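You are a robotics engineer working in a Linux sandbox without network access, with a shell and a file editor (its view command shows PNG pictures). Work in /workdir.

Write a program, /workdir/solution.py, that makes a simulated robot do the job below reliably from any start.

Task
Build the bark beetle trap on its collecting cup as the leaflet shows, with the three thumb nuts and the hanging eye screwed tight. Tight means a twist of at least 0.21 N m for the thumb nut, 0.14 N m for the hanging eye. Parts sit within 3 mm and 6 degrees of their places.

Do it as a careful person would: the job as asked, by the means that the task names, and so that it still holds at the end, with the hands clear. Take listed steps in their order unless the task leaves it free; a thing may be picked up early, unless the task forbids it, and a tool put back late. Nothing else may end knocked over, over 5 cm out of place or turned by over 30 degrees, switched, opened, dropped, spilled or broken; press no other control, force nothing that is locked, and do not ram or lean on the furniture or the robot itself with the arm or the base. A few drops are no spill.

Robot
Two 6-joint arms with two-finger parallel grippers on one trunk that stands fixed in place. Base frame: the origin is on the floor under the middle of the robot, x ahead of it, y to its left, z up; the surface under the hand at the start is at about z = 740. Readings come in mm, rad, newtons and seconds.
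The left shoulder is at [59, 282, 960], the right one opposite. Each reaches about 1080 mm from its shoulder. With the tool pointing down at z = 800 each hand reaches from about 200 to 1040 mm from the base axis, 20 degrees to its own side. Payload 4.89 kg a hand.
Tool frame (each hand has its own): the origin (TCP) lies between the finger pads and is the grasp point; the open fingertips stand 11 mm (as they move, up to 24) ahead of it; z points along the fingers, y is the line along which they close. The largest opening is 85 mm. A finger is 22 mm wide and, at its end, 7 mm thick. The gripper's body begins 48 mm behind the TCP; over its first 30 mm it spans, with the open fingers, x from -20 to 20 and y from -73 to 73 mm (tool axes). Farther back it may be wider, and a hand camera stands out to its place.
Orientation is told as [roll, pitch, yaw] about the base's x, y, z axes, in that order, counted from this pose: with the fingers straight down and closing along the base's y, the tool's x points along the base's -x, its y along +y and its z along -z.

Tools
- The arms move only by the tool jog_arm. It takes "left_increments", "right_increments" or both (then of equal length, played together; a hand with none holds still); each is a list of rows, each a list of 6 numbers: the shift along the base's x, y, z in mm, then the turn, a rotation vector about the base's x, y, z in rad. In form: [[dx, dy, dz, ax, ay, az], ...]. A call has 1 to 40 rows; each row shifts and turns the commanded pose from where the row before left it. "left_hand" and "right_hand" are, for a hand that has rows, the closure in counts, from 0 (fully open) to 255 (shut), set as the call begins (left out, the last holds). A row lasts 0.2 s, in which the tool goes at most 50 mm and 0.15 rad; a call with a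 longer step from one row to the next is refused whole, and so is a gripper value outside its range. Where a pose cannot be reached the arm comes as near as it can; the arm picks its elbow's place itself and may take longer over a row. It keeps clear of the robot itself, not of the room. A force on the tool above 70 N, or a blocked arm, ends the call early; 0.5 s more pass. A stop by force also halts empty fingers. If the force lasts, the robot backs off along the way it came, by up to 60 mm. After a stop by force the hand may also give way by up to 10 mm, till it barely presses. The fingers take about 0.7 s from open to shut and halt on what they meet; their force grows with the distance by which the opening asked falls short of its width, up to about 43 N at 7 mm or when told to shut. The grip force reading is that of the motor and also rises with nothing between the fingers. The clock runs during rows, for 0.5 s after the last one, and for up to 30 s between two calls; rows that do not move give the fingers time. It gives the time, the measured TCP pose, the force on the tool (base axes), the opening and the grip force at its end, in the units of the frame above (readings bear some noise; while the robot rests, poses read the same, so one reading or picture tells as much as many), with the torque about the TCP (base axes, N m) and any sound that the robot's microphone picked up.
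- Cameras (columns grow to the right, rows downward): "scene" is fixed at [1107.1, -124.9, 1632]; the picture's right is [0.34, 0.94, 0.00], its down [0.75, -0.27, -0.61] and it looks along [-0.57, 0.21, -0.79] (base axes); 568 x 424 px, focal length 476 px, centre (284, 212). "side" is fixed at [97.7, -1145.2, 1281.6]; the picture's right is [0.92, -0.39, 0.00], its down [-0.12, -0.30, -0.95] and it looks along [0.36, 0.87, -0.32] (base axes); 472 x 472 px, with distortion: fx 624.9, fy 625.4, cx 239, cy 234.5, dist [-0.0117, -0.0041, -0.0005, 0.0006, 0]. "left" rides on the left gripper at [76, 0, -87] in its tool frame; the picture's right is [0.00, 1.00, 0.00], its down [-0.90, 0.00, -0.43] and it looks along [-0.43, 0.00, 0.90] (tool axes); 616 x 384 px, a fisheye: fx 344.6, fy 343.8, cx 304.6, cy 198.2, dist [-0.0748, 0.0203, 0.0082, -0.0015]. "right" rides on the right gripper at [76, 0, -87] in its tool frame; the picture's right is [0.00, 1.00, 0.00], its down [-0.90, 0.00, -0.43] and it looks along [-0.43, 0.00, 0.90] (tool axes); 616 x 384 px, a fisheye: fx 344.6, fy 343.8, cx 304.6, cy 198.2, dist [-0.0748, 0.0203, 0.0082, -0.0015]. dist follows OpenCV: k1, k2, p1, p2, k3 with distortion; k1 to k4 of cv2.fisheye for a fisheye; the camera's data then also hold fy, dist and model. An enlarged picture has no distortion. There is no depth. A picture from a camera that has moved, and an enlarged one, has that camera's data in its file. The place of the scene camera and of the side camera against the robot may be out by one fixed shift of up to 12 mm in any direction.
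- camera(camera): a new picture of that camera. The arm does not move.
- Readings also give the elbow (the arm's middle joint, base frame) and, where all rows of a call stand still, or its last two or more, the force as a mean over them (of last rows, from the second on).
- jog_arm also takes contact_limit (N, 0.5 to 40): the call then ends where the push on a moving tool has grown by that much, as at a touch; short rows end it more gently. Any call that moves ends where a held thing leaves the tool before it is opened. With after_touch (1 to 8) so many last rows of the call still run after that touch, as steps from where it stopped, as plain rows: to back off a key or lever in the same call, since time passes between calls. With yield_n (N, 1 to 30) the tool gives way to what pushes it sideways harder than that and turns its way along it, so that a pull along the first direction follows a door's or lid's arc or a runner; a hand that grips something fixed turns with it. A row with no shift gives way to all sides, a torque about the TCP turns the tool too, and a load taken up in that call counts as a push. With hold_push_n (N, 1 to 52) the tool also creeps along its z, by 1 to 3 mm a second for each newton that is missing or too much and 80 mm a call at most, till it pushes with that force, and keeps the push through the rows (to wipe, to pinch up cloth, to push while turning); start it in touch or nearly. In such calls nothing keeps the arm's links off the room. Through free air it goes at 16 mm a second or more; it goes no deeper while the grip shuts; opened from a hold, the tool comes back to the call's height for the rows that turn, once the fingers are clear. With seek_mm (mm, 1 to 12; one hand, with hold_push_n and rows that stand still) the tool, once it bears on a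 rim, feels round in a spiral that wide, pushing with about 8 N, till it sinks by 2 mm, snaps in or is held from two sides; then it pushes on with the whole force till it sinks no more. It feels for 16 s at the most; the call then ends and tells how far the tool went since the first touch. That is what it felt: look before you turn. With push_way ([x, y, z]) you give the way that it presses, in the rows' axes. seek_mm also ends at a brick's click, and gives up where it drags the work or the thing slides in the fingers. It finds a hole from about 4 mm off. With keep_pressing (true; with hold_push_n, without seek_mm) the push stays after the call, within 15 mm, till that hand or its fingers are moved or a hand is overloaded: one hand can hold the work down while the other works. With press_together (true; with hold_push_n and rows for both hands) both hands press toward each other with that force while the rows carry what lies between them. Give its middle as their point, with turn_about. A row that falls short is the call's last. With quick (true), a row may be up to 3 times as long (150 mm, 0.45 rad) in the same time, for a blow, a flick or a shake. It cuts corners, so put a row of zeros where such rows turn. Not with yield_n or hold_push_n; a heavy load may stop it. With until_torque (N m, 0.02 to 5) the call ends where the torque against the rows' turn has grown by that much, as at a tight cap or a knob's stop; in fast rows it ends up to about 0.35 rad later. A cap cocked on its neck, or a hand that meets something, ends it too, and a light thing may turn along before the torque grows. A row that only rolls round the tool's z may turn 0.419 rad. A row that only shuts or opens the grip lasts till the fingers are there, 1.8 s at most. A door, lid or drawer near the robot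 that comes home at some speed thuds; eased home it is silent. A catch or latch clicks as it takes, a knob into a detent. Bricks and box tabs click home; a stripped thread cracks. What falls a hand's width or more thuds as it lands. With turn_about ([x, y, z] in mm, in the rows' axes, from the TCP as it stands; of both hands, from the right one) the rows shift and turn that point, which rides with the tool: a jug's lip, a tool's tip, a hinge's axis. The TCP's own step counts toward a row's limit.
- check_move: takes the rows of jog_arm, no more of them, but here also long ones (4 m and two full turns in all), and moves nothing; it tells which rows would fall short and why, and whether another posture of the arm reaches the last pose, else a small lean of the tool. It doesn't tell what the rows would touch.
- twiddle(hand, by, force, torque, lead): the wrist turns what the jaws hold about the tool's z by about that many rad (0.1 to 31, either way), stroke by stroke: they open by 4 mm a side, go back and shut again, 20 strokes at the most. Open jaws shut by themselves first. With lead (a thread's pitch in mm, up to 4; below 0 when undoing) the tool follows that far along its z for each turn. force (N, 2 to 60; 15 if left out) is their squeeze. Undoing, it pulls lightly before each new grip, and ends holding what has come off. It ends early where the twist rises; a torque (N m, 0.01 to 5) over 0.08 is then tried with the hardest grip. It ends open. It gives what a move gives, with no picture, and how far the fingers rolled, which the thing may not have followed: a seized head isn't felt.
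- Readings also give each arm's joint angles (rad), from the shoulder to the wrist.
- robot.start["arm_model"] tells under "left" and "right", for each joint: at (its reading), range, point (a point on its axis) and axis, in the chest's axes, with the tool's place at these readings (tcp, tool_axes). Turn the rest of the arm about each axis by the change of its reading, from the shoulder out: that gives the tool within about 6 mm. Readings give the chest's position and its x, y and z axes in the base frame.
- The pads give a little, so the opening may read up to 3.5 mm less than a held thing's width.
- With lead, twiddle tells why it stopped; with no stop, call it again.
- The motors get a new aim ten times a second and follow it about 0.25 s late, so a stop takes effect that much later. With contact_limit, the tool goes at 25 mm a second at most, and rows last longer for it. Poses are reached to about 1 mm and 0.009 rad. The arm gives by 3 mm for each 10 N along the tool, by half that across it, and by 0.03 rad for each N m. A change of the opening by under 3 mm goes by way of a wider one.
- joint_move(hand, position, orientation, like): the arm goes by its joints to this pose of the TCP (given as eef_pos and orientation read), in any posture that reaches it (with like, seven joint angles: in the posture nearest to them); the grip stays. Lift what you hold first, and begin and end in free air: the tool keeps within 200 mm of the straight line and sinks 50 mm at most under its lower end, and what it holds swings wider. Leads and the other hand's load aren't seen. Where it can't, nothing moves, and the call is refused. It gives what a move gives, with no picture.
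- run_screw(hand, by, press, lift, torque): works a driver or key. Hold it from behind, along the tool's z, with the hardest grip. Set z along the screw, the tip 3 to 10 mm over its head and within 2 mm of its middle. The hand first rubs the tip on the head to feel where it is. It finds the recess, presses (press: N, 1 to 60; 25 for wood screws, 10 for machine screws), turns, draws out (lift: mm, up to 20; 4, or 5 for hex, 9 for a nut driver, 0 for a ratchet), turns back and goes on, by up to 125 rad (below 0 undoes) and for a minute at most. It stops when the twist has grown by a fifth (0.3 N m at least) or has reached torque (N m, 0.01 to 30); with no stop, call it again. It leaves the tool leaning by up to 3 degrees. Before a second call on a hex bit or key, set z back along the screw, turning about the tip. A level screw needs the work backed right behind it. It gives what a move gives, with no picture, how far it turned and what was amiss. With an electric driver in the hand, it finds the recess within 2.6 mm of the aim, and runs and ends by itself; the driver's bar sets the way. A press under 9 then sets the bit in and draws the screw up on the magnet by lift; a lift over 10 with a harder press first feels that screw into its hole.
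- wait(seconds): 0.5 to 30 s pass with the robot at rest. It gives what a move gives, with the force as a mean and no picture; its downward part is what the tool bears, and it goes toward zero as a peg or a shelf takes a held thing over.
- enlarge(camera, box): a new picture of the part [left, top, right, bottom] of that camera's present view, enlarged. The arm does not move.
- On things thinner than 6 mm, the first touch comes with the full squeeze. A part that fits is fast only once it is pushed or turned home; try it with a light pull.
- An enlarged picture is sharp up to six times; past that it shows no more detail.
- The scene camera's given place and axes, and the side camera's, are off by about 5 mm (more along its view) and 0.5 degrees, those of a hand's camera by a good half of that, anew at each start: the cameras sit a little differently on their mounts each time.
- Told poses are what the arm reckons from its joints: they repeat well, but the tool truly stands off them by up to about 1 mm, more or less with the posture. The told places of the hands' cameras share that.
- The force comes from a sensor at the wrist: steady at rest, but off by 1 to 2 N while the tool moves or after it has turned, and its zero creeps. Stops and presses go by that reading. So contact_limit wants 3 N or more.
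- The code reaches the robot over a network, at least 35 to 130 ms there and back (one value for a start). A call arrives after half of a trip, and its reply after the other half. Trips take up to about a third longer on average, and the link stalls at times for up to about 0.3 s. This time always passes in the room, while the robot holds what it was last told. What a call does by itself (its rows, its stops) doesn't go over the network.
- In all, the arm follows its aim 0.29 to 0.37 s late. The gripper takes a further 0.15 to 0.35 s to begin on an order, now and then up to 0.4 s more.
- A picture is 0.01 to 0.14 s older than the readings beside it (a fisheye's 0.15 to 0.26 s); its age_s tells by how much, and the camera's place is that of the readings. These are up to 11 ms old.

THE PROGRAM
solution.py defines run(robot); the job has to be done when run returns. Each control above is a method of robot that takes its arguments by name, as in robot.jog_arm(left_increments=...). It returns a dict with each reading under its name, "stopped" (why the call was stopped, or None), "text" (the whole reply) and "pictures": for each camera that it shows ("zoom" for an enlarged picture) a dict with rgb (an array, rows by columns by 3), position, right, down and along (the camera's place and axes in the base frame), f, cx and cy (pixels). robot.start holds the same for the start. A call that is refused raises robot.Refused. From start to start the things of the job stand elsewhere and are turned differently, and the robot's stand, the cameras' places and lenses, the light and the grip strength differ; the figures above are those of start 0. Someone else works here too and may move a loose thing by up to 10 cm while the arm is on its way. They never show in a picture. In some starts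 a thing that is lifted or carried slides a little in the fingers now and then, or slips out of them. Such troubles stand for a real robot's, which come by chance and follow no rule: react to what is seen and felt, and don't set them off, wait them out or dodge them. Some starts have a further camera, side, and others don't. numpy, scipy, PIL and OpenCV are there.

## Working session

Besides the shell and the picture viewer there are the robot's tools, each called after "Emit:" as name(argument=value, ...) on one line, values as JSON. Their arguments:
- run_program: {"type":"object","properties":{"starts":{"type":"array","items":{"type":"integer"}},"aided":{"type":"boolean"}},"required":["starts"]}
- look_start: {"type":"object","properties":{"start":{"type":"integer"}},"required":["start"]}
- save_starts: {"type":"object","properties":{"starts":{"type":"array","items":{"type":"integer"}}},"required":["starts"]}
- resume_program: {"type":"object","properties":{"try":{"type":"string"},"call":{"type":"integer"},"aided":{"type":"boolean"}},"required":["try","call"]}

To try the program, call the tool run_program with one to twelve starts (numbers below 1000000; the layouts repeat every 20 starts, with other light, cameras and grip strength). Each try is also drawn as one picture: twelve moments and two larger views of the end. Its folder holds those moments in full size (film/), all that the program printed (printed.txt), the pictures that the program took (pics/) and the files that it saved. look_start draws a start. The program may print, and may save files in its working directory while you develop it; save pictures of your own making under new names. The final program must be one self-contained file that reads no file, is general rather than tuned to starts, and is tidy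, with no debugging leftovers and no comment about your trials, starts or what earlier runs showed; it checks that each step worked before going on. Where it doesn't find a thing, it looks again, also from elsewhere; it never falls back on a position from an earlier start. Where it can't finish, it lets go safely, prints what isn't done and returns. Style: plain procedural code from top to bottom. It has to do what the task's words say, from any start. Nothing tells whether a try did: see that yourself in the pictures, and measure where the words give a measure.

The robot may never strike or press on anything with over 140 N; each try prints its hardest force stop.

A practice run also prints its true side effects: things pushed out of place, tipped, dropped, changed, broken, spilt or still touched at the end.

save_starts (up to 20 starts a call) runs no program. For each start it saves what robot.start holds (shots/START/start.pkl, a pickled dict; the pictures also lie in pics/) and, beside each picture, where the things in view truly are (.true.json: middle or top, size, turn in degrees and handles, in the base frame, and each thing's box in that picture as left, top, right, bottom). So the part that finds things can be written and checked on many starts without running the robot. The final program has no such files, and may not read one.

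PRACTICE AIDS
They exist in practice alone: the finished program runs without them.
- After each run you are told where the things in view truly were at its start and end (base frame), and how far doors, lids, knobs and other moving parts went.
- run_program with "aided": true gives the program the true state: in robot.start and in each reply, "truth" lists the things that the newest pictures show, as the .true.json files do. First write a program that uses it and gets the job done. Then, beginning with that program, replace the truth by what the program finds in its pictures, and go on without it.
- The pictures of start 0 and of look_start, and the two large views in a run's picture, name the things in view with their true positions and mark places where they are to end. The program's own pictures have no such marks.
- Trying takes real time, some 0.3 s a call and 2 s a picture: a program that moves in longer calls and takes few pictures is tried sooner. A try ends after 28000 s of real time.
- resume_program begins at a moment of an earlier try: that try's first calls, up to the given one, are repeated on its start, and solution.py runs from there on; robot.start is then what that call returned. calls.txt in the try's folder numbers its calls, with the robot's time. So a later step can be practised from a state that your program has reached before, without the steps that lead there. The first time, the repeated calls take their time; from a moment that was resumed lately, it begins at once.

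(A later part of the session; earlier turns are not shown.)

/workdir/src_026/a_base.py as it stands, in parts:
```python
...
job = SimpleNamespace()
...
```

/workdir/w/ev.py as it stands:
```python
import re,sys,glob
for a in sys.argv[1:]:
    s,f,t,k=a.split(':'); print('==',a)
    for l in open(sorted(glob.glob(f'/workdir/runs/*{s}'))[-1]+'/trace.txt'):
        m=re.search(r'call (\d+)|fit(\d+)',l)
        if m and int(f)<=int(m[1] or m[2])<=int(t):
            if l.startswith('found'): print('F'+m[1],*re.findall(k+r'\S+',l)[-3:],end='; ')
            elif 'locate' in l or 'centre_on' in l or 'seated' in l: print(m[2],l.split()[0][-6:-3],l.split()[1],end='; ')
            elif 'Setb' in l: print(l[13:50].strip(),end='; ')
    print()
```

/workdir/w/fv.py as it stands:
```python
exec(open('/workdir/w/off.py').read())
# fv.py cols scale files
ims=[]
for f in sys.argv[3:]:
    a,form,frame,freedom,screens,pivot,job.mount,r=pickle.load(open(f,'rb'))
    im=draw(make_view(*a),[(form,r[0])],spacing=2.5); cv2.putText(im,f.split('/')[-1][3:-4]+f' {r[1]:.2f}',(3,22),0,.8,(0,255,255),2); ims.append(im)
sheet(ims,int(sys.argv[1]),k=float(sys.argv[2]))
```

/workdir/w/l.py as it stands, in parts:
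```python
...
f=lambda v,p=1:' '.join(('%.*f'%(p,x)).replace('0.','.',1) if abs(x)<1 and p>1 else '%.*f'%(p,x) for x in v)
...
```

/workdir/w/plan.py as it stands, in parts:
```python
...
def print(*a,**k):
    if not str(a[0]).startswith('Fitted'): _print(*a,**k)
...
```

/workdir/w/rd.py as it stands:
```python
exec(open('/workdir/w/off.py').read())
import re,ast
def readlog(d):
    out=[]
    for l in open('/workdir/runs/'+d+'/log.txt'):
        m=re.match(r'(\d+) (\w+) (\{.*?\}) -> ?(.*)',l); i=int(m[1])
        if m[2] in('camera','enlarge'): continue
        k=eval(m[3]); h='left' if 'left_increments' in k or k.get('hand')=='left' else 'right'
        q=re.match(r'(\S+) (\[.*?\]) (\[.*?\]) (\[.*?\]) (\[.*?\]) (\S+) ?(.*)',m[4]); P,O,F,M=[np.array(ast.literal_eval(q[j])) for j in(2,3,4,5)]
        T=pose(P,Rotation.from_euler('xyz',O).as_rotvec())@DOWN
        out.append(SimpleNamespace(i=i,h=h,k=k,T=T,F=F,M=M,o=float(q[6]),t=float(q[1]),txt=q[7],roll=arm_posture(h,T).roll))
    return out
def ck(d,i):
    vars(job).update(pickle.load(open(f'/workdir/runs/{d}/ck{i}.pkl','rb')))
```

Emit:
run_program(starts=[141,142,145,146,147,148,149,151,153,154,156,157])

```text
start 141: the program ran to its end; ended at 1367 s after 671 calls; force stops 0; side effects: none; picture: runs/030_start141/film.png
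truly, at the start (base frame, mm): collecting cup middle [527.0, 1.0, 868.0], turned 85.0 degrees; trap funnel middle [470.0, 403.0, 772.0], turned 54.0 degrees; trap funnel middle [455.0, 192.0, 772.0], turned 151.0 degrees; trap funnel middle [697.0, 212.0, 772.0], turned -60.0 degrees; short spacer middle [806.0, 68.0, 760.0], turned 54.0 degrees; short spacer middle [429.0, -274.0, 760.0], turned 148.0 degrees; short spacer middle [753.0, -261.0, 760.0], turned 17.0 degrees; short spacer middle [704.0, -358.0, 764.0], turned 150.0 degrees; short spacer middle [695.0, -253.0, 764.0], turned -23.0 degrees; short spacer middle [577.0, -450.0, 760.0], turned 158.0 degrees; long spacer middle [669.0, -414.0, 765.0], turned -35.0 degrees; long spacer middle [635.0, -87.0, 765.0], turned 29.0 degrees; long spacer middle [420.0, -22.0, 765.0], turned 77.0 degrees; drain sieve middle [495.0, -358.0, 756.0], turned -136.0 degrees; lure holder middle [530.0, -193.0, 755.0], turned -90.0 degrees; lure vial middle [675.0, -17.0, 760.0], turned -78.0 degrees
truly, at the end (base frame, mm): collecting cup middle [524.0, 3.0, 868.0], turned 83.0 degrees; trap funnel middle [546.0, 11.0, 894.0], turned -37.0 degrees; trap funnel middle [527.0, 2.0, 806.0], turned 83.0 degrees; trap funnel middle [545.0, -10.0, 850.0], turned -157.0 degrees; short spacer middle [581.0, 58.0, 854.0], turned 24.0 degrees; short spacer middle [470.0, 9.0, 854.0], turned -163.0 degrees; short spacer middle [582.0, 57.0, 898.0], turned 57.0 degrees; short spacer middle [470.0, 10.0, 898.0], turned -136.0 degrees; short spacer middle [567.0, -63.0, 854.0], turned 7.0 degrees; short spacer middle [567.0, -63.0, 898.0], turned -175.0 degrees; long spacer middle [568.0, -63.0, 951.0], turned -29.0 degrees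; long spacer middle [470.0, 9.0, 951.0], turned -24.0 degrees; long spacer middle [582.0, 58.0, 951.0], turned 139.0 degrees; drain sieve middle [539.0, 3.0, 759.0], turned -73.0 degrees; lure holder middle [550.0, 15.0, 933.0], turned -37.0 degrees; lure vial middle [539.0, 0.0, 946.0], turned -75.0 degrees
369 Setback: the roof is not where it was.
470 The thumb nut is tight at 0.32 N m.
539 The thumb nut is tight at 0.34 N m.
605 The thumb nut is tight at 0.31 N m.
622 The hanging eye did not go on; lining it up again.
629 The hanging eye did not go on; lining it up again.
668 The hanging eye is tight at 0.20 N m.
670 The trap is built.

start 142: the program ran to its end; ended at 1539 s after 916 calls; force stops 0; side effects: none; picture: runs/030_start142/film.png
truly, at the start (base frame, mm): collecting cup middle [763.0, 54.0, 868.0], turned -89.0 degrees; trap funnel middle [649.0, 501.0, 772.0], turned -85.0 degrees; trap funnel middle [673.0, 283.0, 772.0], turned -61.0 degrees; trap funnel middle [843.0, 270.0, 772.0], turned -61.0 degrees; short spacer middle [875.0, 105.0, 760.0], turned -112.0 degrees; short spacer middle [637.0, 96.0, 760.0], turned 148.0 degrees; short spacer middle [577.0, -245.0, 760.0], turned 24.0 degrees; short spacer middle [875.0, -390.0, 760.0], turned -96.0 degrees; short spacer middle [748.0, -383.0, 760.0], turned 180.0 degrees; short spacer middle [836.0, -386.0, 760.0], turned -3.0 degrees; long spacer middle [887.0, -220.0, 765.0], turned -157.0 degrees; long spacer middle [857.0, -343.0, 769.0], turned 138.0 degrees; long spacer middle [887.0, -34.0, 765.0], turned -100.0 degrees; drain sieve middle [657.0, -293.0, 756.0], turned -90.0 degrees; lure holder middle [699.0, -132.0, 755.0], turned -78.0 degrees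; lure vial middle [564.0, -107.0, 760.0], turned 100.0 degrees
truly, at the end (base frame, mm): collecting cup middle [680.0, 54.0, 868.0], turned -104.0 degrees; trap funnel middle [677.0, 55.0, 894.0], turned -104.0 degrees; trap funnel middle [678.0, 55.0, 806.0], turned -104.0 degrees; trap funnel middle [677.0, 55.0, 850.0], turned -104.0 degrees; short spacer middle [733.0, 41.0, 854.0], turned -165.0 degrees; short spacer middle [645.0, 126.0, 854.0], turned 117.0 degrees; short spacer middle [617.0, 8.0, 854.0], turned 49.0 degrees; short spacer middle [617.0, 8.0, 898.0], turned -59.0 degrees; short spacer middle [733.0, 41.0, 898.0], turned 166.0 degrees; short spacer middle [646.0, 125.0, 898.0], turned 26.0 degrees; long spacer middle [646.0, 126.0, 951.0], turned -111.0 degrees; long spacer middle [617.0, 8.0, 951.0], turned 123.0 degrees; long spacer middle [733.0, 41.0, 951.0], turned -136.0 degrees; drain sieve middle [665.0, 58.0, 759.0], turned -104.0 degrees; lure holder middle [682.0, 54.0, 933.0], turned -104.0 degrees; lure vial middle [664.0, 58.0, 946.0], turned 96.0 degrees
552 The thumb nut is tight at 0.34 N m.
673 The thumb nut is tight at 0.32 N m.
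768 The thumb nut is tight at 0.31 N m.
913 The hanging eye is tight at 0.28 N m.
915 The trap is built.

start 145: the program ran to its end; ended at 1481 s after 794 calls; force stops 0; side effects: none; picture: runs/030_start145/film.png
truly, at the start (base frame, mm): collecting cup middle [681.0, -19.0, 868.0], turned 3.0 degrees; trap funnel middle [634.0, 405.0, 772.0], turned -65.0 degrees; trap funnel middle [620.0, 233.0, 772.0], turned -65.0 degrees; trap funnel middle [788.0, 209.0, 772.0], turned -65.0 degrees; short spacer middle [811.0, 11.0, 760.0], turned -154.0 degrees; short spacer middle [710.0, -301.0, 764.0], turned 119.0 degrees; short spacer middle [535.0, 45.0, 760.0], turned -26.0 degrees; short spacer middle [516.0, -169.0, 760.0], turned -110.0 degrees; short spacer middle [859.0, -376.0, 760.0], turned -37.0 degrees; short spacer middle [518.0, -345.0, 747.0], turned 87.0 degrees; long spacer middle [513.0, -227.0, 765.0], turned -45.0 degrees; long spacer middle [885.0, 49.0, 765.0], turned 58.0 degrees; long spacer middle [692.0, -433.0, 765.0], turned 166.0 degrees; drain sieve middle [607.0, -343.0, 756.0], turned -90.0 degrees; lure holder middle [631.0, -193.0, 755.0], turned -90.0 degrees; lure vial middle [535.0, -73.0, 760.0], turned -87.0 degrees
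truly, at the end (base frame, mm): collecting cup middle [681.0, -18.0, 868.0], turned 2.0 degrees; trap funnel middle [692.0, -38.0, 894.0], turned -118.0 degrees; trap funnel middle [692.0, -39.0, 850.0], turned -118.0 degrees; trap funnel middle [692.0, -40.0, 806.0], turned -118.0 degrees; short spacer middle [678.0, 37.0, 854.0], turned -66.0 degrees; short spacer middle [679.0, 37.0, 898.0], turned 134.0 degrees; short spacer middle [622.0, -71.0, 854.0], turned -15.0 degrees; short spacer middle [743.0, -66.0, 854.0], turned -163.0 degrees; short spacer middle [622.0, -70.0, 898.0], turned 9.0 degrees; short spacer middle [743.0, -66.0, 898.0], turned 99.0 degrees; long spacer middle [622.0, -70.0, 951.0], turned -21.0 degrees; long spacer middle [678.0, 37.0, 951.0], turned 49.0 degrees; long spacer middle [743.0, -66.0, 951.0], turned -152.0 degrees; drain sieve middle [681.0, -34.0, 759.0], turned -109.0 degrees; lure holder middle [696.0, -41.0, 933.0], turned -118.0 degrees; lure vial middle [681.0, -33.0, 946.0], turned -91.0 degrees
551 The thumb nut is tight at 0.32 N m.
637 The thumb nut is tight at 0.29 N m.
728 The thumb nut is tight at 0.29 N m.
791 The hanging eye is tight at 0.21 N m.
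793 The trap is built.

start 146: the program ran to its end; ended at 1524 s after 749 calls; force stops 0; side effects: none; picture: runs/030_start146/film.png
truly, at the start (base frame, mm): collecting cup middle [583.0, 49.0, 868.0], turned -76.0 degrees; trap funnel middle [490.0, 460.0, 772.0], turned -59.0 degrees; trap funnel middle [442.0, 276.0, 772.0], turned 5.0 degrees; trap funnel middle [715.0, 245.0, 772.0], turned -7.0 degrees; short spacer middle [708.0, -66.0, 760.0], turned -47.0 degrees; short spacer middle [710.0, -123.0, 760.0], turned 175.0 degrees; short spacer middle [694.0, -11.0, 760.0], turned -5.0 degrees; short spacer middle [583.0, -269.0, 764.0], turned -36.0 degrees; short spacer middle [656.0, -182.0, 764.0], turned -108.0 degrees; short spacer middle [618.0, -75.0, 764.0], turned 100.0 degrees; long spacer middle [601.0, -337.0, 769.0], turned -143.0 degrees; long spacer middle [702.0, -356.0, 765.0], turned -81.0 degrees; long spacer middle [383.0, -119.0, 765.0], turned -12.0 degrees; drain sieve middle [442.0, -287.0, 756.0], turned -81.0 degrees; lure holder middle [481.0, -143.0, 755.0], turned -90.0 degrees; lure vial middle [420.0, 78.0, 760.0], turned -28.0 degrees
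truly, at the end (base frame, mm): collecting cup middle [583.0, 50.0, 868.0], turned -80.0 degrees; trap funnel middle [579.0, 50.0, 894.0], turned -79.0 degrees; trap funnel middle [560.0, 56.0, 850.0], turned 40.0 degrees; trap funnel middle [579.0, 49.0, 806.0], turned -80.0 degrees; short spacer middle [545.0, -19.0, 854.0], turned -41.0 degrees; short spacer middle [637.0, 60.0, 898.0], turned 128.0 degrees; short spacer middle [522.0, 100.0, 854.0], turned -2.0 degrees; short spacer middle [545.0, -19.0, 898.0], turned 0.0 degrees; short spacer middle [522.0, 100.0, 898.0], turned -98.0 degrees; short spacer middle [637.0, 60.0, 854.0], turned 52.0 degrees; long spacer middle [522.0, 100.0, 951.0], turned -123.0 degrees; long spacer middle [544.0, -19.0, 951.0], turned -56.0 degrees; long spacer middle [637.0, 60.0, 951.0], turned -31.0 degrees; drain sieve middle [568.0, 46.0, 759.0], turned -71.0 degrees; lure holder middle [584.0, 51.0, 933.0], turned -79.0 degrees; lure vial middle [566.0, 48.0, 946.0], turned -33.0 degrees
100 The funnel did not go on; lining it up again.
226 The short spacer did not go on; lining it up again.
392 Setback: the fingers did not shut on the roof alone.
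400 Setback: the roof is not where it was.
428 The roof did not go on; lining it up again.
447 Setback: the right arm did not get where it was sent (stopped in row 9 (right hand): the held thing left the t
532 The thumb nut is tight at 0.29 N m.
611 The thumb nut is tight at 0.30 N m.
685 The thumb nut is tight at 0.29 N m.
746 The hanging eye is tight at 0.22 N m.
748 The trap is built.

start 147: the program ran to its end; ended at 1503 s after 811 calls; force stops 0; side effects: none; picture: runs/030_start147/film.png
truly, at the start (base frame, mm): collecting cup middle [531.0, 17.0, 868.0], turned -15.0 degrees; trap funnel middle [472.0, 401.0, 772.0], turned -60.0 degrees; trap funnel middle [403.0, 206.0, 772.0], turned 165.0 degrees; trap funnel middle [667.0, 211.0, 772.0], turned 93.0 degrees; short spacer middle [626.0, -203.0, 764.0], turned 85.0 degrees; short spacer middle [694.0, -247.0, 760.0], turned -130.0 degrees; short spacer middle [669.0, 7.0, 760.0], turned -9.0 degrees; short spacer middle [539.0, -454.0, 760.0], turned -25.0 degrees; short spacer middle [603.0, -289.0, 764.0], turned -95.0 degrees; short spacer middle [578.0, -417.0, 760.0], turned 64.0 degrees; long spacer middle [732.0, 88.0, 765.0], turned -169.0 degrees; long spacer middle [374.0, -396.0, 765.0], turned 70.0 degrees; long spacer middle [635.0, -92.0, 765.0], turned 114.0 degrees; drain sieve middle [457.0, -343.0, 756.0], turned -90.0 degrees; lure holder middle [481.0, -193.0, 755.0], turned -90.0 degrees; lure vial middle [676.0, -463.0, 760.0], turned -113.0 degrees
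truly, at the end (base frame, mm): collecting cup middle [530.0, 17.0, 868.0], turned -19.0 degrees; trap funnel middle [534.0, -7.0, 894.0], turned -139.0 degrees; trap funnel middle [514.0, 0.0, 806.0], turned 101.0 degrees; trap funnel middle [513.0, 0.0, 850.0], turned 101.0 degrees; short spacer middle [457.0, -11.0, 854.0], turned 74.0 degrees; short spacer middle [571.0, -50.0, 854.0], turned -96.0 degrees; short spacer middle [548.0, 68.0, 854.0], turned 11.0 degrees; short spacer middle [571.0, -50.0, 898.0], turned 12.0 degrees; short spacer middle [548.0, 68.0, 898.0], turned -61.0 degrees; short spacer middle [457.0, -11.0, 898.0], turned 101.0 degrees; long spacer middle [457.0, -12.0, 951.0], turned 160.0 degrees; long spacer middle [571.0, -51.0, 951.0], turned 101.0 degrees; long spacer middle [549.0, 68.0, 951.0], turned 116.0 degrees; drain sieve middle [526.0, 2.0, 759.0], turned -9.0 degrees; lure holder middle [532.0, 19.0, 933.0], turned -19.0 degrees; lure vial middle [526.0, 3.0, 946.0], turned -68.0 degrees
343 The long spacer did not go on; lining it up again.
471 The thumb nut is tight at 0.36 N m.
484 Setback: the thumb nut is not in the fingers as it was.
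600 The thumb nut is tight at 0.29 N m.
619 The thumb nut did not go on; lining it up again.
697 The thumb nut is tight at 0.30 N m.
808 The hanging eye is tight at 0.22 N m.
810 The trap is built.

start 148: the program ran to its end; ended at 1369 s after 674 calls; force stops 0; side effects: none; picture: runs/030_start148/film.png
truly, at the start (base frame, mm): collecting cup middle [555.0, 18.0, 868.0], turned -9.0 degrees; trap funnel middle [576.0, 406.0, 772.0], turned -62.0 degrees; trap funnel middle [569.0, 234.0, 772.0], turned -62.0 degrees; trap funnel middle [738.0, 217.0, 772.0], turned -62.0 degrees; short spacer middle [720.0, 32.0, 760.0], turned -122.0 degrees; short spacer middle [643.0, -393.0, 764.0], turned 64.0 degrees; short spacer middle [679.0, -447.0, 760.0], turned -172.0 degrees; short spacer middle [690.0, -212.0, 764.0], turned -127.0 degrees; short spacer middle [713.0, -27.0, 760.0], turned 173.0 degrees; short spacer middle [797.0, -447.0, 760.0], turned 113.0 degrees; long spacer middle [459.0, -182.0, 765.0], turned -166.0 degrees; long spacer middle [534.0, -88.0, 765.0], turned 161.0 degrees; long spacer middle [727.0, -432.0, 765.0], turned -179.0 degrees; drain sieve middle [557.0, -343.0, 756.0], turned -90.0 degrees; lure holder middle [580.0, -193.0, 755.0], turned -90.0 degrees; lure vial middle [780.0, -28.0, 760.0], turned -166.0 degrees
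truly, at the end (base frame, mm): collecting cup middle [554.0, 17.0, 868.0], turned -10.0 degrees; trap funnel middle [561.0, -6.0, 894.0], turned -130.0 degrees; trap funnel middle [561.0, -6.0, 806.0], turned -130.0 degrees; trap funnel middle [560.0, -7.0, 850.0], turned -130.0 degrees; short spacer middle [486.0, -23.0, 854.0], turned -163.0 degrees; short spacer middle [564.0, 70.0, 898.0], turned 72.0 degrees; short spacer middle [486.0, -22.0, 898.0], turned -122.0 degrees; short spacer middle [605.0, -43.0, 854.0], turned -117.0 degrees; short spacer middle [563.0, 70.0, 854.0], turned -119.0 degrees; short spacer middle [604.0, -43.0, 898.0], turned 136.0 degrees; long spacer middle [486.0, -22.0, 951.0], turned -153.0 degrees; long spacer middle [563.0, 71.0, 951.0], turned 109.0 degrees; long spacer middle [605.0, -43.0, 951.0], turned -147.0 degrees; drain sieve middle [551.0, 4.0, 759.0], turned -1.0 degrees; lure holder middle [565.0, -9.0, 933.0], turned -130.0 degrees; lure vial middle [551.0, 1.0, 946.0], turned -167.0 degrees
476 The thumb nut is tight at 0.32 N m.
544 The thumb nut is tight at 0.29 N m.
617 The thumb nut is tight at 0.31 N m.
671 The hanging eye is tight at 0.20 N m.
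673 The trap is built.

start 149: the program ran to its end; ended at 1562 s after 807 calls; force stops 0; side effects: none; picture: runs/030_start149/film.png
truly, at the start (base frame, mm): collecting cup middle [729.0, 59.0, 868.0], turned -118.0 degrees; trap funnel middle [692.0, 476.0, 772.0], turned -66.0 degrees; trap funnel middle [673.0, 304.0, 772.0], turned -66.0 degrees; trap funnel middle [841.0, 275.0, 772.0], turned -66.0 degrees; short spacer middle [881.0, 137.0, 760.0], turned -101.0 degrees; short spacer middle [740.0, -337.0, 764.0], turned -166.0 degrees; short spacer middle [727.0, -384.0, 760.0], turned 59.0 degrees; short spacer middle [849.0, 16.0, 760.0], turned 176.0 degrees; short spacer middle [900.0, -161.0, 760.0], turned 143.0 degrees; short spacer middle [768.0, -169.0, 764.0], turned -131.0 degrees; long spacer middle [922.0, 110.0, 765.0], turned 50.0 degrees; long spacer middle [590.0, 29.0, 765.0], turned 70.0 degrees; long spacer middle [675.0, -387.0, 765.0], turned -40.0 degrees; drain sieve middle [657.0, -293.0, 756.0], turned -90.0 degrees; lure holder middle [681.0, -143.0, 755.0], turned -90.0 degrees; lure vial middle [785.0, -393.0, 760.0], turned -2.0 degrees
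truly, at the end (base frame, mm): collecting cup middle [709.0, 25.0, 868.0], turned -120.0 degrees; trap funnel middle [707.0, 26.0, 894.0], turned -120.0 degrees; trap funnel middle [706.0, 26.0, 806.0], turned -120.0 degrees; trap funnel middle [706.0, 26.0, 850.0], turned -120.0 degrees; short spacer middle [756.0, -3.0, 854.0], turned -108.0 degrees; short spacer middle [756.0, -3.0, 898.0], turned -165.0 degrees; short spacer middle [696.0, 102.0, 898.0], turned 80.0 degrees; short spacer middle [635.0, -3.0, 854.0], turned 121.0 degrees; short spacer middle [636.0, -3.0, 898.0], turned -165.0 degrees; short spacer middle [696.0, 102.0, 854.0], turned -120.0 degrees; long spacer middle [757.0, -3.0, 951.0], turned 38.0 degrees; long spacer middle [636.0, -3.0, 951.0], turned 97.0 degrees; long spacer middle [696.0, 103.0, 951.0], turned 7.0 degrees; drain sieve middle [696.0, 32.0, 759.0], turned -120.0 degrees; lure holder middle [711.0, 24.0, 933.0], turned -120.0 degrees; lure vial middle [696.0, 32.0, 946.0], turned 39.0 degrees
519 The thumb nut is tight at 0.31 N m.
618 The thumb nut is tight at 0.28 N m.
736 The thumb nut is tight at 0.29 N m.
804 The hanging eye is tight at 0.23 N m.
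806 The trap is built.

start 151: the program ran to its end; ended at 1358 s after 670 calls; force stops 0; side effects: none; picture: runs/030_start151/film.png
truly, at the start (base frame, mm): collecting cup middle [524.0, -18.0, 868.0], turned -178.0 degrees; trap funnel middle [474.0, 451.0, 772.0], turned 25.0 degrees; trap funnel middle [532.0, 226.0, 772.0], turned -60.0 degrees; trap funnel middle [702.0, 216.0, 772.0], turned -60.0 degrees; short spacer middle [421.0, -120.0, 760.0], turned 69.0 degrees; short spacer middle [604.0, -417.0, 760.0], turned 33.0 degrees; short spacer middle [434.0, -294.0, 760.0], turned -23.0 degrees; short spacer middle [714.0, -326.0, 764.0], turned -126.0 degrees; short spacer middle [713.0, -158.0, 764.0], turned -41.0 degrees; short spacer middle [641.0, -154.0, 764.0], turned -16.0 degrees; long spacer middle [490.0, 80.0, 765.0], turned 70.0 degrees; long spacer middle [714.0, 64.0, 765.0], turned -132.0 degrees; long spacer middle [490.0, -441.0, 765.0], turned -1.0 degrees; drain sieve middle [507.0, -343.0, 756.0], turned -90.0 degrees; lure holder middle [529.0, -184.0, 755.0], turned -5.0 degrees; lure vial middle [756.0, -92.0, 760.0], turned 131.0 degrees
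truly, at the end (base frame, mm): collecting cup middle [523.0, -18.0, 868.0], turned -180.0 degrees; trap funnel middle [533.0, 4.0, 894.0], turned -60.0 degrees; trap funnel middle [534.0, 5.0, 806.0], turned -60.0 degrees; trap funnel middle [534.0, 4.0, 850.0], turned -60.0 degrees; short spacer middle [584.0, 33.0, 854.0], turned 110.0 degrees; short spacer middle [524.0, -73.0, 898.0], turned 44.0 degrees; short spacer middle [584.0, 33.0, 898.0], turned 12.0 degrees; short spacer middle [462.0, 32.0, 898.0], turned -136.0 degrees; short spacer middle [524.0, -72.0, 854.0], turned -77.0 degrees; short spacer middle [463.0, 32.0, 854.0], turned 30.0 degrees; long spacer middle [584.0, 33.0, 951.0], turned 110.0 degrees; long spacer middle [463.0, 33.0, 951.0], turned -141.0 degrees; long spacer middle [523.0, -72.0, 951.0], turned 53.0 degrees; drain sieve middle [525.0, -1.0, 759.0], turned -51.0 degrees; lure holder middle [508.0, 7.0, 933.0], turned 60.0 degrees; lure vial middle [523.0, -1.0, 946.0], turned 141.0 degrees
284 The lure holder did not go on; lining it up again.
463 The thumb nut is tight at 0.34 N m.
530 The thumb nut is tight at 0.29 N m.
541 Setback: the right arm did not get where it was sent (stopped in row 1 (right hand): the held thing left the t
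619 The thumb nut is tight at 0.30 N m.
667 The hanging eye is tight at 0.20 N m.
669 The trap is built.

start 153: the program ran to its end; ended at 1381 s after 671 calls; force stops 0; side effects: none; picture: runs/030_start153/film.png
truly, at the start (base frame, mm): collecting cup middle [626.0, 8.0, 868.0], turned -90.0 degrees; trap funnel middle [450.0, 438.0, 772.0], turned 171.0 degrees; trap funnel middle [485.0, 193.0, 772.0], turned -104.0 degrees; trap funnel middle [686.0, 229.0, 772.0], turned -59.0 degrees; short spacer middle [421.0, -252.0, 760.0], turned 162.0 degrees; short spacer middle [507.0, 6.0, 760.0], turned 139.0 degrees; short spacer middle [715.0, 8.0, 760.0], turned 14.0 degrees; short spacer middle [661.0, -138.0, 764.0], turned 18.0 degrees; short spacer middle [622.0, -154.0, 764.0], turned -126.0 degrees; short spacer middle [411.0, -304.0, 760.0], turned 151.0 degrees; long spacer middle [507.0, -446.0, 765.0], turned -139.0 degrees; long spacer middle [673.0, -91.0, 765.0], turned -110.0 degrees; long spacer middle [511.0, -36.0, 765.0], turned 5.0 degrees; drain sieve middle [507.0, -343.0, 756.0], turned -90.0 degrees; lure holder middle [530.0, -193.0, 755.0], turned -90.0 degrees; lure vial middle [456.0, -418.0, 760.0], turned 127.0 degrees
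truly, at the end (base frame, mm): collecting cup middle [625.0, 7.0, 868.0], turned -95.0 degrees; trap funnel middle [602.0, -2.0, 894.0], turned 145.0 degrees; trap funnel middle [621.0, 7.0, 850.0], turned -95.0 degrees; trap funnel middle [622.0, 7.0, 806.0], turned -95.0 degrees; short spacer middle [580.0, 72.0, 898.0], turned 172.0 degrees; short spacer middle [679.0, 2.0, 854.0], turned 175.0 degrees; short spacer middle [580.0, 72.0, 854.0], turned 41.0 degrees; short spacer middle [570.0, -49.0, 854.0], turned 19.0 degrees; short spacer middle [680.0, 3.0, 898.0], turned -141.0 degrees; short spacer middle [569.0, -49.0, 898.0], turned -157.0 degrees; long spacer middle [570.0, -50.0, 951.0], turned -116.0 degrees; long spacer middle [580.0, 71.0, 951.0], turned -138.0 degrees; long spacer middle [680.0, 2.0, 951.0], turned -24.0 degrees; drain sieve middle [609.0, 9.0, 759.0], turned -84.0 degrees; lure holder middle [627.0, 8.0, 933.0], turned -95.0 degrees; lure vial middle [609.0, 8.0, 946.0], turned 162.0 degrees
158 The short spacer did not go on; lining it up again.
469 The thumb nut is tight at 0.29 N m.
541 The thumb nut is tight at 0.31 N m.
617 The thumb nut is tight at 0.30 N m.
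668 The hanging eye is tight at 0.20 N m.
670 The trap is built.

start 154: the program ran to its end; ended at 1501 s after 760 calls; force stops 0; side effects: none; picture: runs/030_start154/film.png
truly, at the start (base frame, mm): collecting cup middle [663.0, 72.0, 868.0], turned -79.0 degrees; trap funnel middle [637.0, 478.0, 772.0], turned -63.0 degrees; trap funnel middle [628.0, 306.0, 772.0], turned -63.0 degrees; trap funnel middle [797.0, 286.0, 772.0], turned -63.0 degrees; short spacer middle [849.0, -167.0, 760.0], turned -28.0 degrees; short spacer middle [518.0, -301.0, 760.0], turned 76.0 degrees; short spacer middle [875.0, 89.0, 760.0], turned 20.0 degrees; short spacer middle [836.0, -17.0, 760.0], turned -20.0 degrees; short spacer middle [755.0, -75.0, 764.0], turned 120.0 degrees; short spacer middle [805.0, -174.0, 764.0], turned -45.0 degrees; long spacer middle [875.0, 137.0, 765.0], turned -167.0 degrees; long spacer middle [514.0, -251.0, 765.0], turned 85.0 degrees; long spacer middle [790.0, 21.0, 765.0], turned 60.0 degrees; drain sieve middle [621.0, -292.0, 756.0], turned -145.0 degrees; lure holder middle [631.0, -143.0, 755.0], turned -90.0 degrees; lure vial middle [746.0, -381.0, 760.0], turned 4.0 degrees
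truly, at the end (base frame, mm): collecting cup middle [654.0, 78.0, 868.0], turned -81.0 degrees; trap funnel middle [651.0, 78.0, 894.0], turned -81.0 degrees; trap funnel middle [651.0, 78.0, 806.0], turned -81.0 degrees; trap funnel middle [651.0, 77.0, 850.0], turned -81.0 degrees; short spacer middle [594.0, 130.0, 898.0], turned 9.0 degrees; short spacer middle [614.0, 10.0, 898.0], turned 110.0 degrees; short spacer middle [708.0, 87.0, 898.0], turned 88.0 degrees; short spacer middle [595.0, 130.0, 854.0], turned -59.0 degrees; short spacer middle [708.0, 87.0, 854.0], turned 147.0 degrees; short spacer middle [614.0, 10.0, 854.0], turned -66.0 degrees; long spacer middle [595.0, 130.0, 951.0], turned -149.0 degrees; long spacer middle [614.0, 10.0, 951.0], turned 92.0 degrees; long spacer middle [708.0, 87.0, 951.0], turned 32.0 degrees; drain sieve middle [639.0, 75.0, 759.0], turned -139.0 degrees; lure holder middle [656.0, 78.0, 933.0], turned -81.0 degrees; lure vial middle [639.0, 76.0, 946.0], turned 29.0 degrees
188 Setback: the left arm did not get where it was sent (stopped in row 8 (left hand): the held thing left the too
525 The thumb nut is tight at 0.29 N m.
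611 The thumb nut is tight at 0.30 N m.
620 Setback: the hand met something beside the thumb nut.
700 The thumb nut is tight at 0.30 N m.
757 The hanging eye is tight at 0.19 N m.
759 The trap is built.

start 156: the program ran to its end; ended at 1422 s after 691 calls; force stops 0; side effects: none; picture: runs/030_start156/film.png
truly, at the start (base frame, mm): collecting cup middle [573.0, 24.0, 868.0], turned -170.0 degrees; trap funnel middle [447.0, 450.0, 772.0], turned -64.0 degrees; trap funnel middle [435.0, 278.0, 772.0], turned -64.0 degrees; trap funnel middle [604.0, 256.0, 772.0], turned -64.0 degrees; short spacer middle [650.0, -293.0, 760.0], turned -178.0 degrees; short spacer middle [550.0, -231.0, 764.0], turned 45.0 degrees; short spacer middle [345.0, 19.0, 760.0], turned 94.0 degrees; short spacer middle [575.0, -116.0, 764.0], turned -29.0 degrees; short spacer middle [325.0, -271.0, 760.0], turned -16.0 degrees; short spacer middle [556.0, -308.0, 764.0], turned -81.0 degrees; long spacer middle [525.0, -270.0, 769.0], turned -4.0 degrees; long spacer middle [374.0, -437.0, 747.0], turned -145.0 degrees; long spacer middle [647.0, -175.0, 765.0], turned -132.0 degrees; drain sieve middle [407.0, -343.0, 756.0], turned -90.0 degrees; lure holder middle [431.0, -193.0, 755.0], turned -90.0 degrees; lure vial middle [427.0, -437.0, 760.0], turned -27.0 degrees
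truly, at the end (base frame, mm): collecting cup middle [570.0, 25.0, 868.0], turned -174.0 degrees; trap funnel middle [570.0, 28.0, 894.0], turned -174.0 degrees; trap funnel middle [578.0, 48.0, 850.0], turned -54.0 degrees; trap funnel middle [578.0, 48.0, 806.0], turned -54.0 degrees; short spacer middle [625.0, 82.0, 898.0], turned -140.0 degrees; short spacer middle [576.0, -29.0, 854.0], turned 23.0 degrees; short spacer middle [505.0, 68.0, 854.0], turned 107.0 degrees; short spacer middle [625.0, 82.0, 854.0], turned -56.0 degrees; short spacer middle [576.0, -29.0, 898.0], turned -1.0 degrees; short spacer middle [505.0, 69.0, 898.0], turned -32.0 degrees; long spacer middle [504.0, 69.0, 951.0], turned 31.0 degrees; long spacer middle [576.0, -29.0, 951.0], turned 134.0 degrees; long spacer middle [625.0, 82.0, 951.0], turned -105.0 degrees; drain sieve middle [569.0, 41.0, 759.0], turned -44.0 degrees; lure holder middle [583.0, 51.0, 933.0], turned -54.0 degrees; lure vial middle [568.0, 41.0, 946.0], turned 8.0 degrees
363 The long spacer did not go on; lining it up again.
460 The thumb nut is tight at 0.30 N m.
535 The thumb nut is tight at 0.29 N m.
605 The thumb nut is tight at 0.29 N m.
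621 Setback: the right arm did not get where it was sent (it fell short).
688 The hanging eye is tight at 0.24 N m.
690 The trap is built.

start 157: the program ran to its end; ended at 1537 s after 767 calls; force stops 0; side effects: none; picture: runs/030_start157/film.png
truly, at the start (base frame, mm): collecting cup middle [533.0, 57.0, 868.0], turned 1.0 degrees; trap funnel middle [492.0, 525.0, 772.0], turned 91.0 degrees; trap funnel middle [490.0, 328.0, 772.0], turned -175.0 degrees; trap funnel middle [698.0, 281.0, 772.0], turned -63.0 degrees; short spacer middle [664.0, 125.0, 760.0], turned -84.0 degrees; short spacer middle [539.0, -407.0, 760.0], turned -79.0 degrees; short spacer middle [729.0, 111.0, 760.0], turned 137.0 degrees; short spacer middle [626.0, -97.0, 764.0], turned 148.0 degrees; short spacer middle [704.0, -314.0, 764.0], turned 49.0 degrees; short spacer middle [488.0, -388.0, 747.0], turned -4.0 degrees; long spacer middle [595.0, -322.0, 769.0], turned 63.0 degrees; long spacer middle [407.0, -65.0, 765.0], turned -107.0 degrees; long spacer middle [429.0, 14.0, 765.0], turned -133.0 degrees; drain sieve middle [507.0, -293.0, 756.0], turned -90.0 degrees; lure holder middle [531.0, -143.0, 755.0], turned -90.0 degrees; lure vial middle [587.0, -389.0, 760.0], turned 126.0 degrees
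truly, at the end (base frame, mm): collecting cup middle [512.0, 56.0, 868.0], turned -25.0 degrees; trap funnel middle [510.0, 53.0, 894.0], turned -25.0 degrees; trap funnel middle [493.0, 41.0, 850.0], turned 95.0 degrees; trap funnel middle [514.0, 32.0, 806.0], turned -145.0 degrees; short spacer middle [436.0, 36.0, 898.0], turned -52.0 degrees; short spacer middle [546.0, -15.0, 854.0], turned 110.0 degrees; short spacer middle [436.0, 35.0, 854.0], turned 121.0 degrees; short spacer middle [535.0, 106.0, 898.0], turned 58.0 degrees; short spacer middle [546.0, -15.0, 898.0], turned 104.0 degrees; long spacer middle [546.0, -15.0, 951.0], turned 76.0 degrees; long spacer middle [436.0, 36.0, 951.0], turned -134.0 degrees; long spacer middle [535.0, 105.0, 951.0], turned -145.0 degrees; drain sieve middle [506.0, 41.0, 759.0], turned -144.0 degrees; lure holder middle [515.0, 28.0, 933.0], turned -145.0 degrees; lure vial middle [506.0, 42.0, 946.0], turned 143.0 degrees; trap roof middle [506.0, 42.0, 998.0], turned -145.0 degrees
275 Setback: the fingers did not shut on the lure holder alone.
283 Setback: the lure holder is not where it was.
511 The thumb nut is tight at 0.30 N m.
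527 Setback: the trap is not where it was.
623 The thumb nut is tight at 0.29 N m.
707 The thumb nut is tight at 0.29 N m.
764 The hanging eye is tight at 0.24 N m.
766 The trap is built.
```

```bash
cd /workdir; f(){ echo "== $*"; python3 w/l.py 030_start$1 $2 $3 | cut -c1-190; }; f 146 386 392; f 157 269 275; f 157 506 532; f 156 612 623; f 154 616 620; python3 w/ev.py 146:60:420:roof 157:60:300:holder 141:60:400:roof
```

```text
== 146 386 392
386 L 10x[0 0 -235|-0.00]  > 646.2 445.6 849.3 | -.00 .00 -.23 F 0 -0 0 M .04 .05 -.02 o 85.2  
387 pic locate .75 [ .66 -.06 -1.65 1.49 3.53 -3.92]
388 L 2x[0 0 0|-0.00] o38 > 646.0 445.3 849.1 | .01 .01 -.23 F 1 -0 0 M .03 .11 -.01 o 38.5  
389 L 2x[2 -2 -30|-0.00]  > 647.7 443.7 818.6 | .00 .01 -.23 F 0 -0 0 M .05 .03 -.02 o 38.5  
390 L 12x[0 0 -34|0.00]  co5.0 > 648.1 444.1 785.0 | .00 .01 -.23 F -0 -0 0 M .09 -.01 .03 o 38.5  
391 L 1x[0 0 0|0.00] o0 > 648.1 444.1 785.0 | .00 .01 -.23 F -0 -0 0 M .04 -.01 .02 o 0.0  
392 L 1x[0 0 0|0.00] o38 > 648.1 444.1 785.1 | .00 .01 -.23 F -0 -0 0 M .05 -.01 .00 o 38.0  ## Setback: the fingers did not shut on the roof alone. call 392
== 157 269 275
269 R 10x[0 0 -235|-0.00]  > 510.3 -143.6 849.3 | -.00 .01 1.05 F 0 1 1 M -.29 -.03 .03 o 85.3  
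270 pic locate .78 [ .05 .17 -1. .55 -1.85 2.04]
271 R 2x[-0 0 0|0.00] o41 > 510.3 -143.6 849.3 | -.00 .01 1.06 F 0 1 1 M -.30 .01 .04 o 40.8  
272 R 3x[2 1 -52|0.00]  > 511.3 -142.8 796.9 | -.00 .01 1.06 F 0 1 1 M -.28 -.04 .05 o 40.8  
273 R 9x[0 -0 -22|-0.00]  co5.0 > 511.9 -142.6 774.9 | -.00 .01 1.06 F 0 0 -0 M -.01 .01 -.01 o 40.8  
274 R 1x[0 0 0|0.00] o0 > 511.9 -142.6 775.0 | -.00 .01 1.06 F 0 -0 0 M -.01 .03 -.01 o 0.0  
275 R 1x[0 0 0|0.00] o41 > 511.9 -142.6 775.0 | -.00 .01 1.06 F 0 -0 -0 M .01 .05 -.02 o 41.3  ## Setback: the fingers did not shut on the lure holder alone. call 275
== 157 506 532
506 R 5x[0 0 0|1.57] o42 > 534.0 106.8 1009.8 | .01 .00 -2.76 F -0 0 0 M -.01 -.01 -.01 o 42.4  
507 pic centre_on .91 [ -.01 .05 -.21 -1.2 -.25 -14.57]
508 R 2x[0 -0 1|-0.00]  co6.0 > 533.9 106.9 1011.1 | .01 .00 -2.77 F 0 -1 0 M .11 -.01 .01 o 42.4  
509 R 3x[0 0 -0|-0.02] o0 > 534.0 107.0 1011.1 | .01 .00 -2.77 F -0 -1 2 M .07 -.05 .20 o 27.5  
510 R 1x[0 0 0|-0.04]  > 534.0 107.0 1011.1 | .01 .01 -2.82 F -0 -0 3 M -.03 -.05 .31 o 27.5  
511 R 1x[0 0 0|-0.04]  > 534.0 107.0 1011.0 | .01 .01 -2.87 F 0 -0 2 M .01 .02 .30 o 27.5  ## The thumb nut is tight at 0.30 N m. call 511
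512 R 1x[0 0 0|0.00] o42 > 534.0 107.0 1011.0 | .01 .01 -2.88 F -0 -0 -1 M .03 -.07 .01 o 42.1  
513 R 6x[0 0 74|0.00]  > 533.9 106.7 1084.7 | .01 .01 -2.88 F -0 -0 -1 M .07 -.04 -.02 o 42.1  ## Fitted: thumb nut. call 513 | ## install nut real 2456 call 513
514 R 38x[97 -490 0|-4.97] o85 > 631.9 -383.5 1084.6 | .00 .01 -1.56 F 0 -1 0 M .47 .08 .13 o 85.3  
515 R 10x[0 0 -235|0.00]  > 631.7 -383.2 849.5 | .00 .01 -1.56 F 1 -2 0 M .60 .11 .15 o 85.3  
516 pic locate .93 [ .09 -.72 -.56 -7.37 .69 -112.86]
517 R 2x[1 -0 0|0.06] o40 > 632.7 -383.9 849.7 | -.00 -.00 -1.51 F 0 -2 -0 M .49 .00 .13 o 40.0  
518 R 3x[-1 0 -62|-0.00]  > 631.5 -383.1 787.1 | -.00 -.00 -1.51 F 0 -1 -0 M .45 .02 .15 o 40.0  
519 R 7x[0 -1 -16|0.00]  co5.0 > 632.6 -383.6 771.3 | -.00 -.00 -1.51 F 0 -0 -0 M .05 .06 .00 o 40.0  
520 R 1x[0 0 0|0.00] o0 > 632.5 -383.6 771.4 | -.00 -.00 -1.51 F 0 -0 0 M .03 .10 .01 o 28.1  
521 R 6x[0 0 70|0.00]  > 632.3 -383.6 841.4 | -.00 -.00 -1.51 F 0 -0 -1 M .07 .03 -.03 o 28.1  
522 R 3x[0 60 50|0.00]  > 632.6 -324.0 891.2 | -.00 -.00 -1.51 F 0 -0 -1 M .09 .00 -.01 o 28.1  
523 R 9x[0 0 193|0.00]  > 631.7 -323.8 1083.9 | -.00 -.00 -1.51 F 0 -0 -1 M .05 .06 -.04 o 28.1  
524 R 18x[-146 338 0|2.05]  > 486.6 14.4 1083.9 | .00 .01 .55 F 0 -0 -1 M -.14 -.02 -.09 o 28.1  
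525 R 3x[0 0 -44|-0.00]  > 486.3 13.8 1040.3 | .00 .01 .55 F 0 0 -1 M -.22 .00 -.08 o 28.1  
526 pic g .89 [ .04 .02 .42 -7.97 3.76 17.75] | g .89 [ .05 .02 .41 -9.87 4.14 17.45]
527 pic g .04 [-1.6 .73 .02 .88 -.57 -.61] | g .09 [ -8.51 -11.48 .06 .58 -.59 -51.89] | ## Setback: the trap is not where it was. call 527
528 R 3x[0 0 44|0.00]  > 486.1 13.8 1083.8 | .00 .01 .55 F -1 1 -1 M -.23 -.14 -.09 o 28.1  
529 R 18x[146 -398 0|-2.14]  > 631.9 -383.8 1084.0 | -.01 -.01 -1.59 F 0 -0 -1 M .03 .01 -.02 o 28.1  
530 R 11x[0 0 -253|0.00]  > 632.3 -383.9 830.1 | -.01 -.01 -1.59 F 0 -0 -1 M .03 .02 .02 o 28.1  
531 pic g .90 [ .06 -.01 -.05 -1.56 .13 -1.62] | g .89 [ .07 -.01 -.08 -2.09 .45 -1.77]
532 R 14x[0 -0 -54|-0.00]  co4.0 > 632.3 -383.8 776.3 | -.01 -.01 -1.59 F -0 -0 -1 M -.01 -.01 .00 o 28.1  
== 156 612 623
612 R 2x[-1 0 -32|0.00]  > 650.3 -91.2 818.7 | -.00 -.01 1.67 F 0 -0 1 M .07 .05 .02 o 20.7  
613 R 13x[0 0 -36|-0.00]  co5.0 > 650.2 -91.2 782.7 | -.00 -.01 1.67 F 0 0 0 M .00 .02 .01 o 20.7  
614 R 1x[0 0 0|0.00] o0 > 650.2 -91.3 782.8 | -.00 -.01 1.67 F 0 -0 0 M .02 .00 .00 o 8.2  
615 R 12x[0 0 303|0.00]  > 649.5 -91.0 1084.9 | -.00 -.01 1.67 F -0 -0 -1 M .02 .00 -.01 o 8.2  
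616 R 14x[-69 144 0|-0.99]  > 580.9 53.6 1085.0 | -.00 -.00 .69 F 1 -2 -1 M .30 .07 .03 o 8.2  
617 R 2x[0 -0 -9|0.00]  > 581.0 53.5 1076.9 | -.00 -.00 .69 F -0 -2 -0 M .28 -.05 .05 o 8.2  
618 pic g .65 [-3.04 -.15 -1.23 -1.13 -.51 4.14] | g .71 [ -5.33 . -5.46 -.14 -119.74 -8.44]
619 pic g .48 [ .76 -3.57 .09 .69 .45 1.63] | g .48 [ .86 -3.87 .07 -.29 .14 1.47]
620 pic measure_trap .91 [-.04 -.03 -. -. -. -. ]
621 R 2x[-15 -15 -12|0.01]  > 566.0 40.7 1075.3 | .00 -.02 .69 F 2 6 20 M .43 .04 .01 o 8.2  ## Setback: the right arm did not get where it was sent (it fell short). call 621
622 R 2x[0 0 10|0.00]  > 565.2 39.5 1075.9 | .00 -.01 .69 F 0 3 3 M .41 .02 .01 o 8.2  
623 R 2x[0 0 9|0.00]  > 566.2 38.2 1083.4 | .00 -.01 .69 F 0 1 -1 M .34 -.04 .01 o 8.2  
== 154 616 620
616 pic locate .94 [ .98 -.04 -.76 4.49 -3.81 -196.05]
617 R 2x[-1 -0 0|-0.02] o40 > 790.2 -250.5 850.9 | .00 .00 -.02 F -5 2 -4 M -.37 -.59 -.07 o 40.5  
618 R 3x[-0 -1 -59|-0.00]  > 789.4 -250.9 791.5 | .01 .00 -.02 F -4 2 -4 M -.36 -.41 -.06 o 40.5  
619 R 8x[1 -0 -16|-0.00]  co5.0 > 790.1 -251.9 777.9 | .00 -.00 -.02 F -0 0 1 M -.03 .00 -.03 o 40.5 row 8 : the force on the tool changed by as much as was asked; the commanded pose now lie
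620 R 2x[-0 1 2|0.00]  > 789.7 -250.8 779.2 | .01 -.00 -.02 F -0 0 -0 M .01 -.03 -.02 o 40.5  ## Setback: the hand met something beside the thumb nut. call 620
== 146:60:420:roof
062 loc 0.73; F63 roof(649,443)0.75; 066 loc 0.84; 083 d_p 0.71; 087 loc 0.81; 112 d_p 0.83; 116 loc 1.00; 132 d_p 0.98; 135 loc 0.97; 151 d_p 0.98; 154 loc 0.99; 170 d_p 0.98; 174 loc 0.83; 191 d_p 0.81; 195 loc 1.00; 211 d_p 0.99; 214 loc 1.00; 237 d_p 0.98; 240 loc 0.98; 256 d_p 0.99; 259 loc 0.83; 277 d_p 0.82; 281 loc 0.73; 297 d_p 0.78; 301 loc 0.89; 319 d_p 0.79; 323 loc 0.99; 341 d_p 0.99; 344 loc 1.00; 360 d_p 0.99; 363 loc 0.99; 381 d_p 0.99; 387 loc 0.75; fingers did not shut on the roof alon; 400 loc 0.10; 400 loc 0.09; roof is not where it was. call 400; 406 d_p 0.16; F412 roof(588,424)0.70; 417 loc 0.73; 
== 157:60:300:holder
062 loc 0.60; F63 holder(513,-143)0.74; 066 loc 0.79; 083 d_p 0.75; 087 loc 0.85; 104 d_p 0.83; 107 loc 0.87; 123 d_p 0.98; 127 loc 0.91; 143 d_p 0.98; 147 loc 0.90; 163 d_p 0.98; 166 loc 0.82; 183 d_p 0.78; 187 loc 0.93; 203 d_p 0.98; 206 loc 0.89; 224 d_p 0.98; 227 loc 0.96; 245 d_p 0.90; 248 loc 0.83; 266 d_p 0.77; 270 loc 0.78; fingers did not shut on the lure hold; 283 loc 0.08; 283 loc 0.08; lure holder is not where it was. call; 290 d_p 0.35; F297 holder(524,-201)0.71; 300 loc 0.76; 
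== 141:60:400:roof
061 loc 0.67; F62 roof(686,374)0.70; 065 loc 0.82; 082 d_p 0.77; 086 loc 0.81; 103 d_p 0.83; 106 loc 0.98; 122 d_p 0.99; 126 loc 0.95; 144 d_p 0.98; 147 loc 0.98; 163 d_p 0.98; 167 loc 0.83; 184 d_p 0.78; 188 loc 0.98; 204 d_p 0.98; 207 loc 0.97; 223 d_p 0.98; 226 loc 0.93; 244 d_p 1.00; 248 loc 0.82; 265 d_p 0.79; 269 loc 0.67; 285 d_p 0.77; 288 loc 0.91; 304 d_p 0.78; 307 loc 0.98; 323 d_p 0.99; 326 loc 0.97; 342 d_p 0.99; 345 loc 0.98; 363 d_p 1.00; 369 loc 0.14; 369 loc 0.15; roof is not where it was. call 369; 375 d_p 0.19; F381 roof(638,298)0.76; 386 loc 0.68; 
```

```bash
cd /workdir && cat > w/t.py <<'E'
exec(open('/workdir/w/rd.py').read())
for d in sorted(glob.glob('runs/030*')):
    o=[]
    for i in (1,15,16,17,18,19):
        ck(d[5:],i); f=job.cup.frame; o.append('(%.0f,%.0f,%.0f)'%(f[0,3],f[1,3],np.degrees(np.arctan2(f[1,0],f[0,0]))))
    print(d[-3:],*o)
E
python3 w/t.py; python3 w/l.py 030_start157 440 506 | grep -E 'co6' | cut -c1-110; python3 w/l.py 030_start156 624 650 | grep -E 'pic|##|co3' | cut -c1-150;  python3 w/fv.py 4 .7 runs/030_start156/fit618* runs/030_start156/fit620* runs/030_start157/fit527_*  
```

```text
141 (542,0,55) (543,0,55) (541,0,56) (541,1,54) (543,1,55) (539,3,54)
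142 (669,47,-1) (669,46,-0) (669,47,-1) (668,46,-1) (670,56,-10) (667,59,-14)
145 (682,-35,92) (683,-35,92) (683,-34,93) (682,-35,93) (682,-33,92) (680,-33,92)
146 (568,44,14) (568,45,14) (568,46,14) (568,45,14) (569,45,11) (568,48,11)
147 (529,2,75) (528,2,74) (528,2,74) (527,1,74) (528,4,73) (525,3,71)
148 (553,2,82) (553,2,82) (554,4,82) (553,2,81) (552,3,81) (551,2,81)
149 (694,32,-147) (693,33,-147) (694,33,-146) (693,33,-146) (693,32,-147) (695,32,-149)
151 (524,-3,32) (524,-4,32) (524,-3,31) (524,-3,32) (525,-3,32) (524,-2,31)
153 (610,8,0) (609,8,-4) (609,8,-3) (610,8,-3) (610,8,-4) (610,9,-4)
154 (639,74,11) (639,74,11) (639,74,10) (639,74,11) (640,74,10) (640,77,9)
156 (570,39,40) (570,39,40) (571,39,40) (570,40,40) (572,41,39) (568,44,37)
157 (533,42,91) (532,42,91) (534,42,91) (533,42,91) (507,42,67) (505,42,66)
444 R 6x[1 1 -12|-0.00]  co6.0 > 531.2 112.5 1015.9 | .01 .00 -2.87 F -0 0 1 M -.02 -.01 .02 o 42.4  
626 pic g .54 [-1.95 .1 -1.09 .94 1.22 -7.46] | g .78 [-1.94 .42 -1.74 5.05 61.91 15.55]
632 pic g .57 [ .23 -.23 -.24 -.17 -.26 .82] | g .57 [ .24 -.25 -.24 -.25 -.31 .82] | measure_trap .68 [ .07 -.04 .11 . -.01 .35] | ## install eye rea
636 pic locate .97 [ 1.04 .44 . -1.53 -1.31 -12.26]
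644 pic g .86 [ .58 .13 .83 5.35 .7 -2.28] | g .89 [-1.27 .03 4.01 .96 18.35 -3.33]
645 pic g .49 [-.63 .02 .01 -.14 -.11 5.64] | g .51 [-.76 . .11 -.12 .19 1.91]
646 pic measure_trap .97 [-.05 .07 . -. -. . ]Traceback (most recent call last):
  File "/workdir/w/l.py", line 15, in <module>
    k=ast.literal_eval(m[3])
    return _convert(node_or_string)
    return dict(zip(map(_convert, node.keys),
                    map(_convert, node.values)))
    return _convert_signed_num(node)
    return _convert_num(node)
    _raise_malformed_node(node)
    ~~~~~~~~~~~~~~~~~~~~~^^^^^^
    raise ValueError(msg + f': {node!r}')
ValueError: malformed node or string on line 1: <ast.Call object at 0x7f7cffc0b650>
Traceback (most recent call last):
  File "/workdir/w/l.py", line 15, in <module>
    k=ast.literal_eval(m[3])
ValueError: malformed node or string on line 1: <ast.Call object at 0x7f940b6163d0>
```

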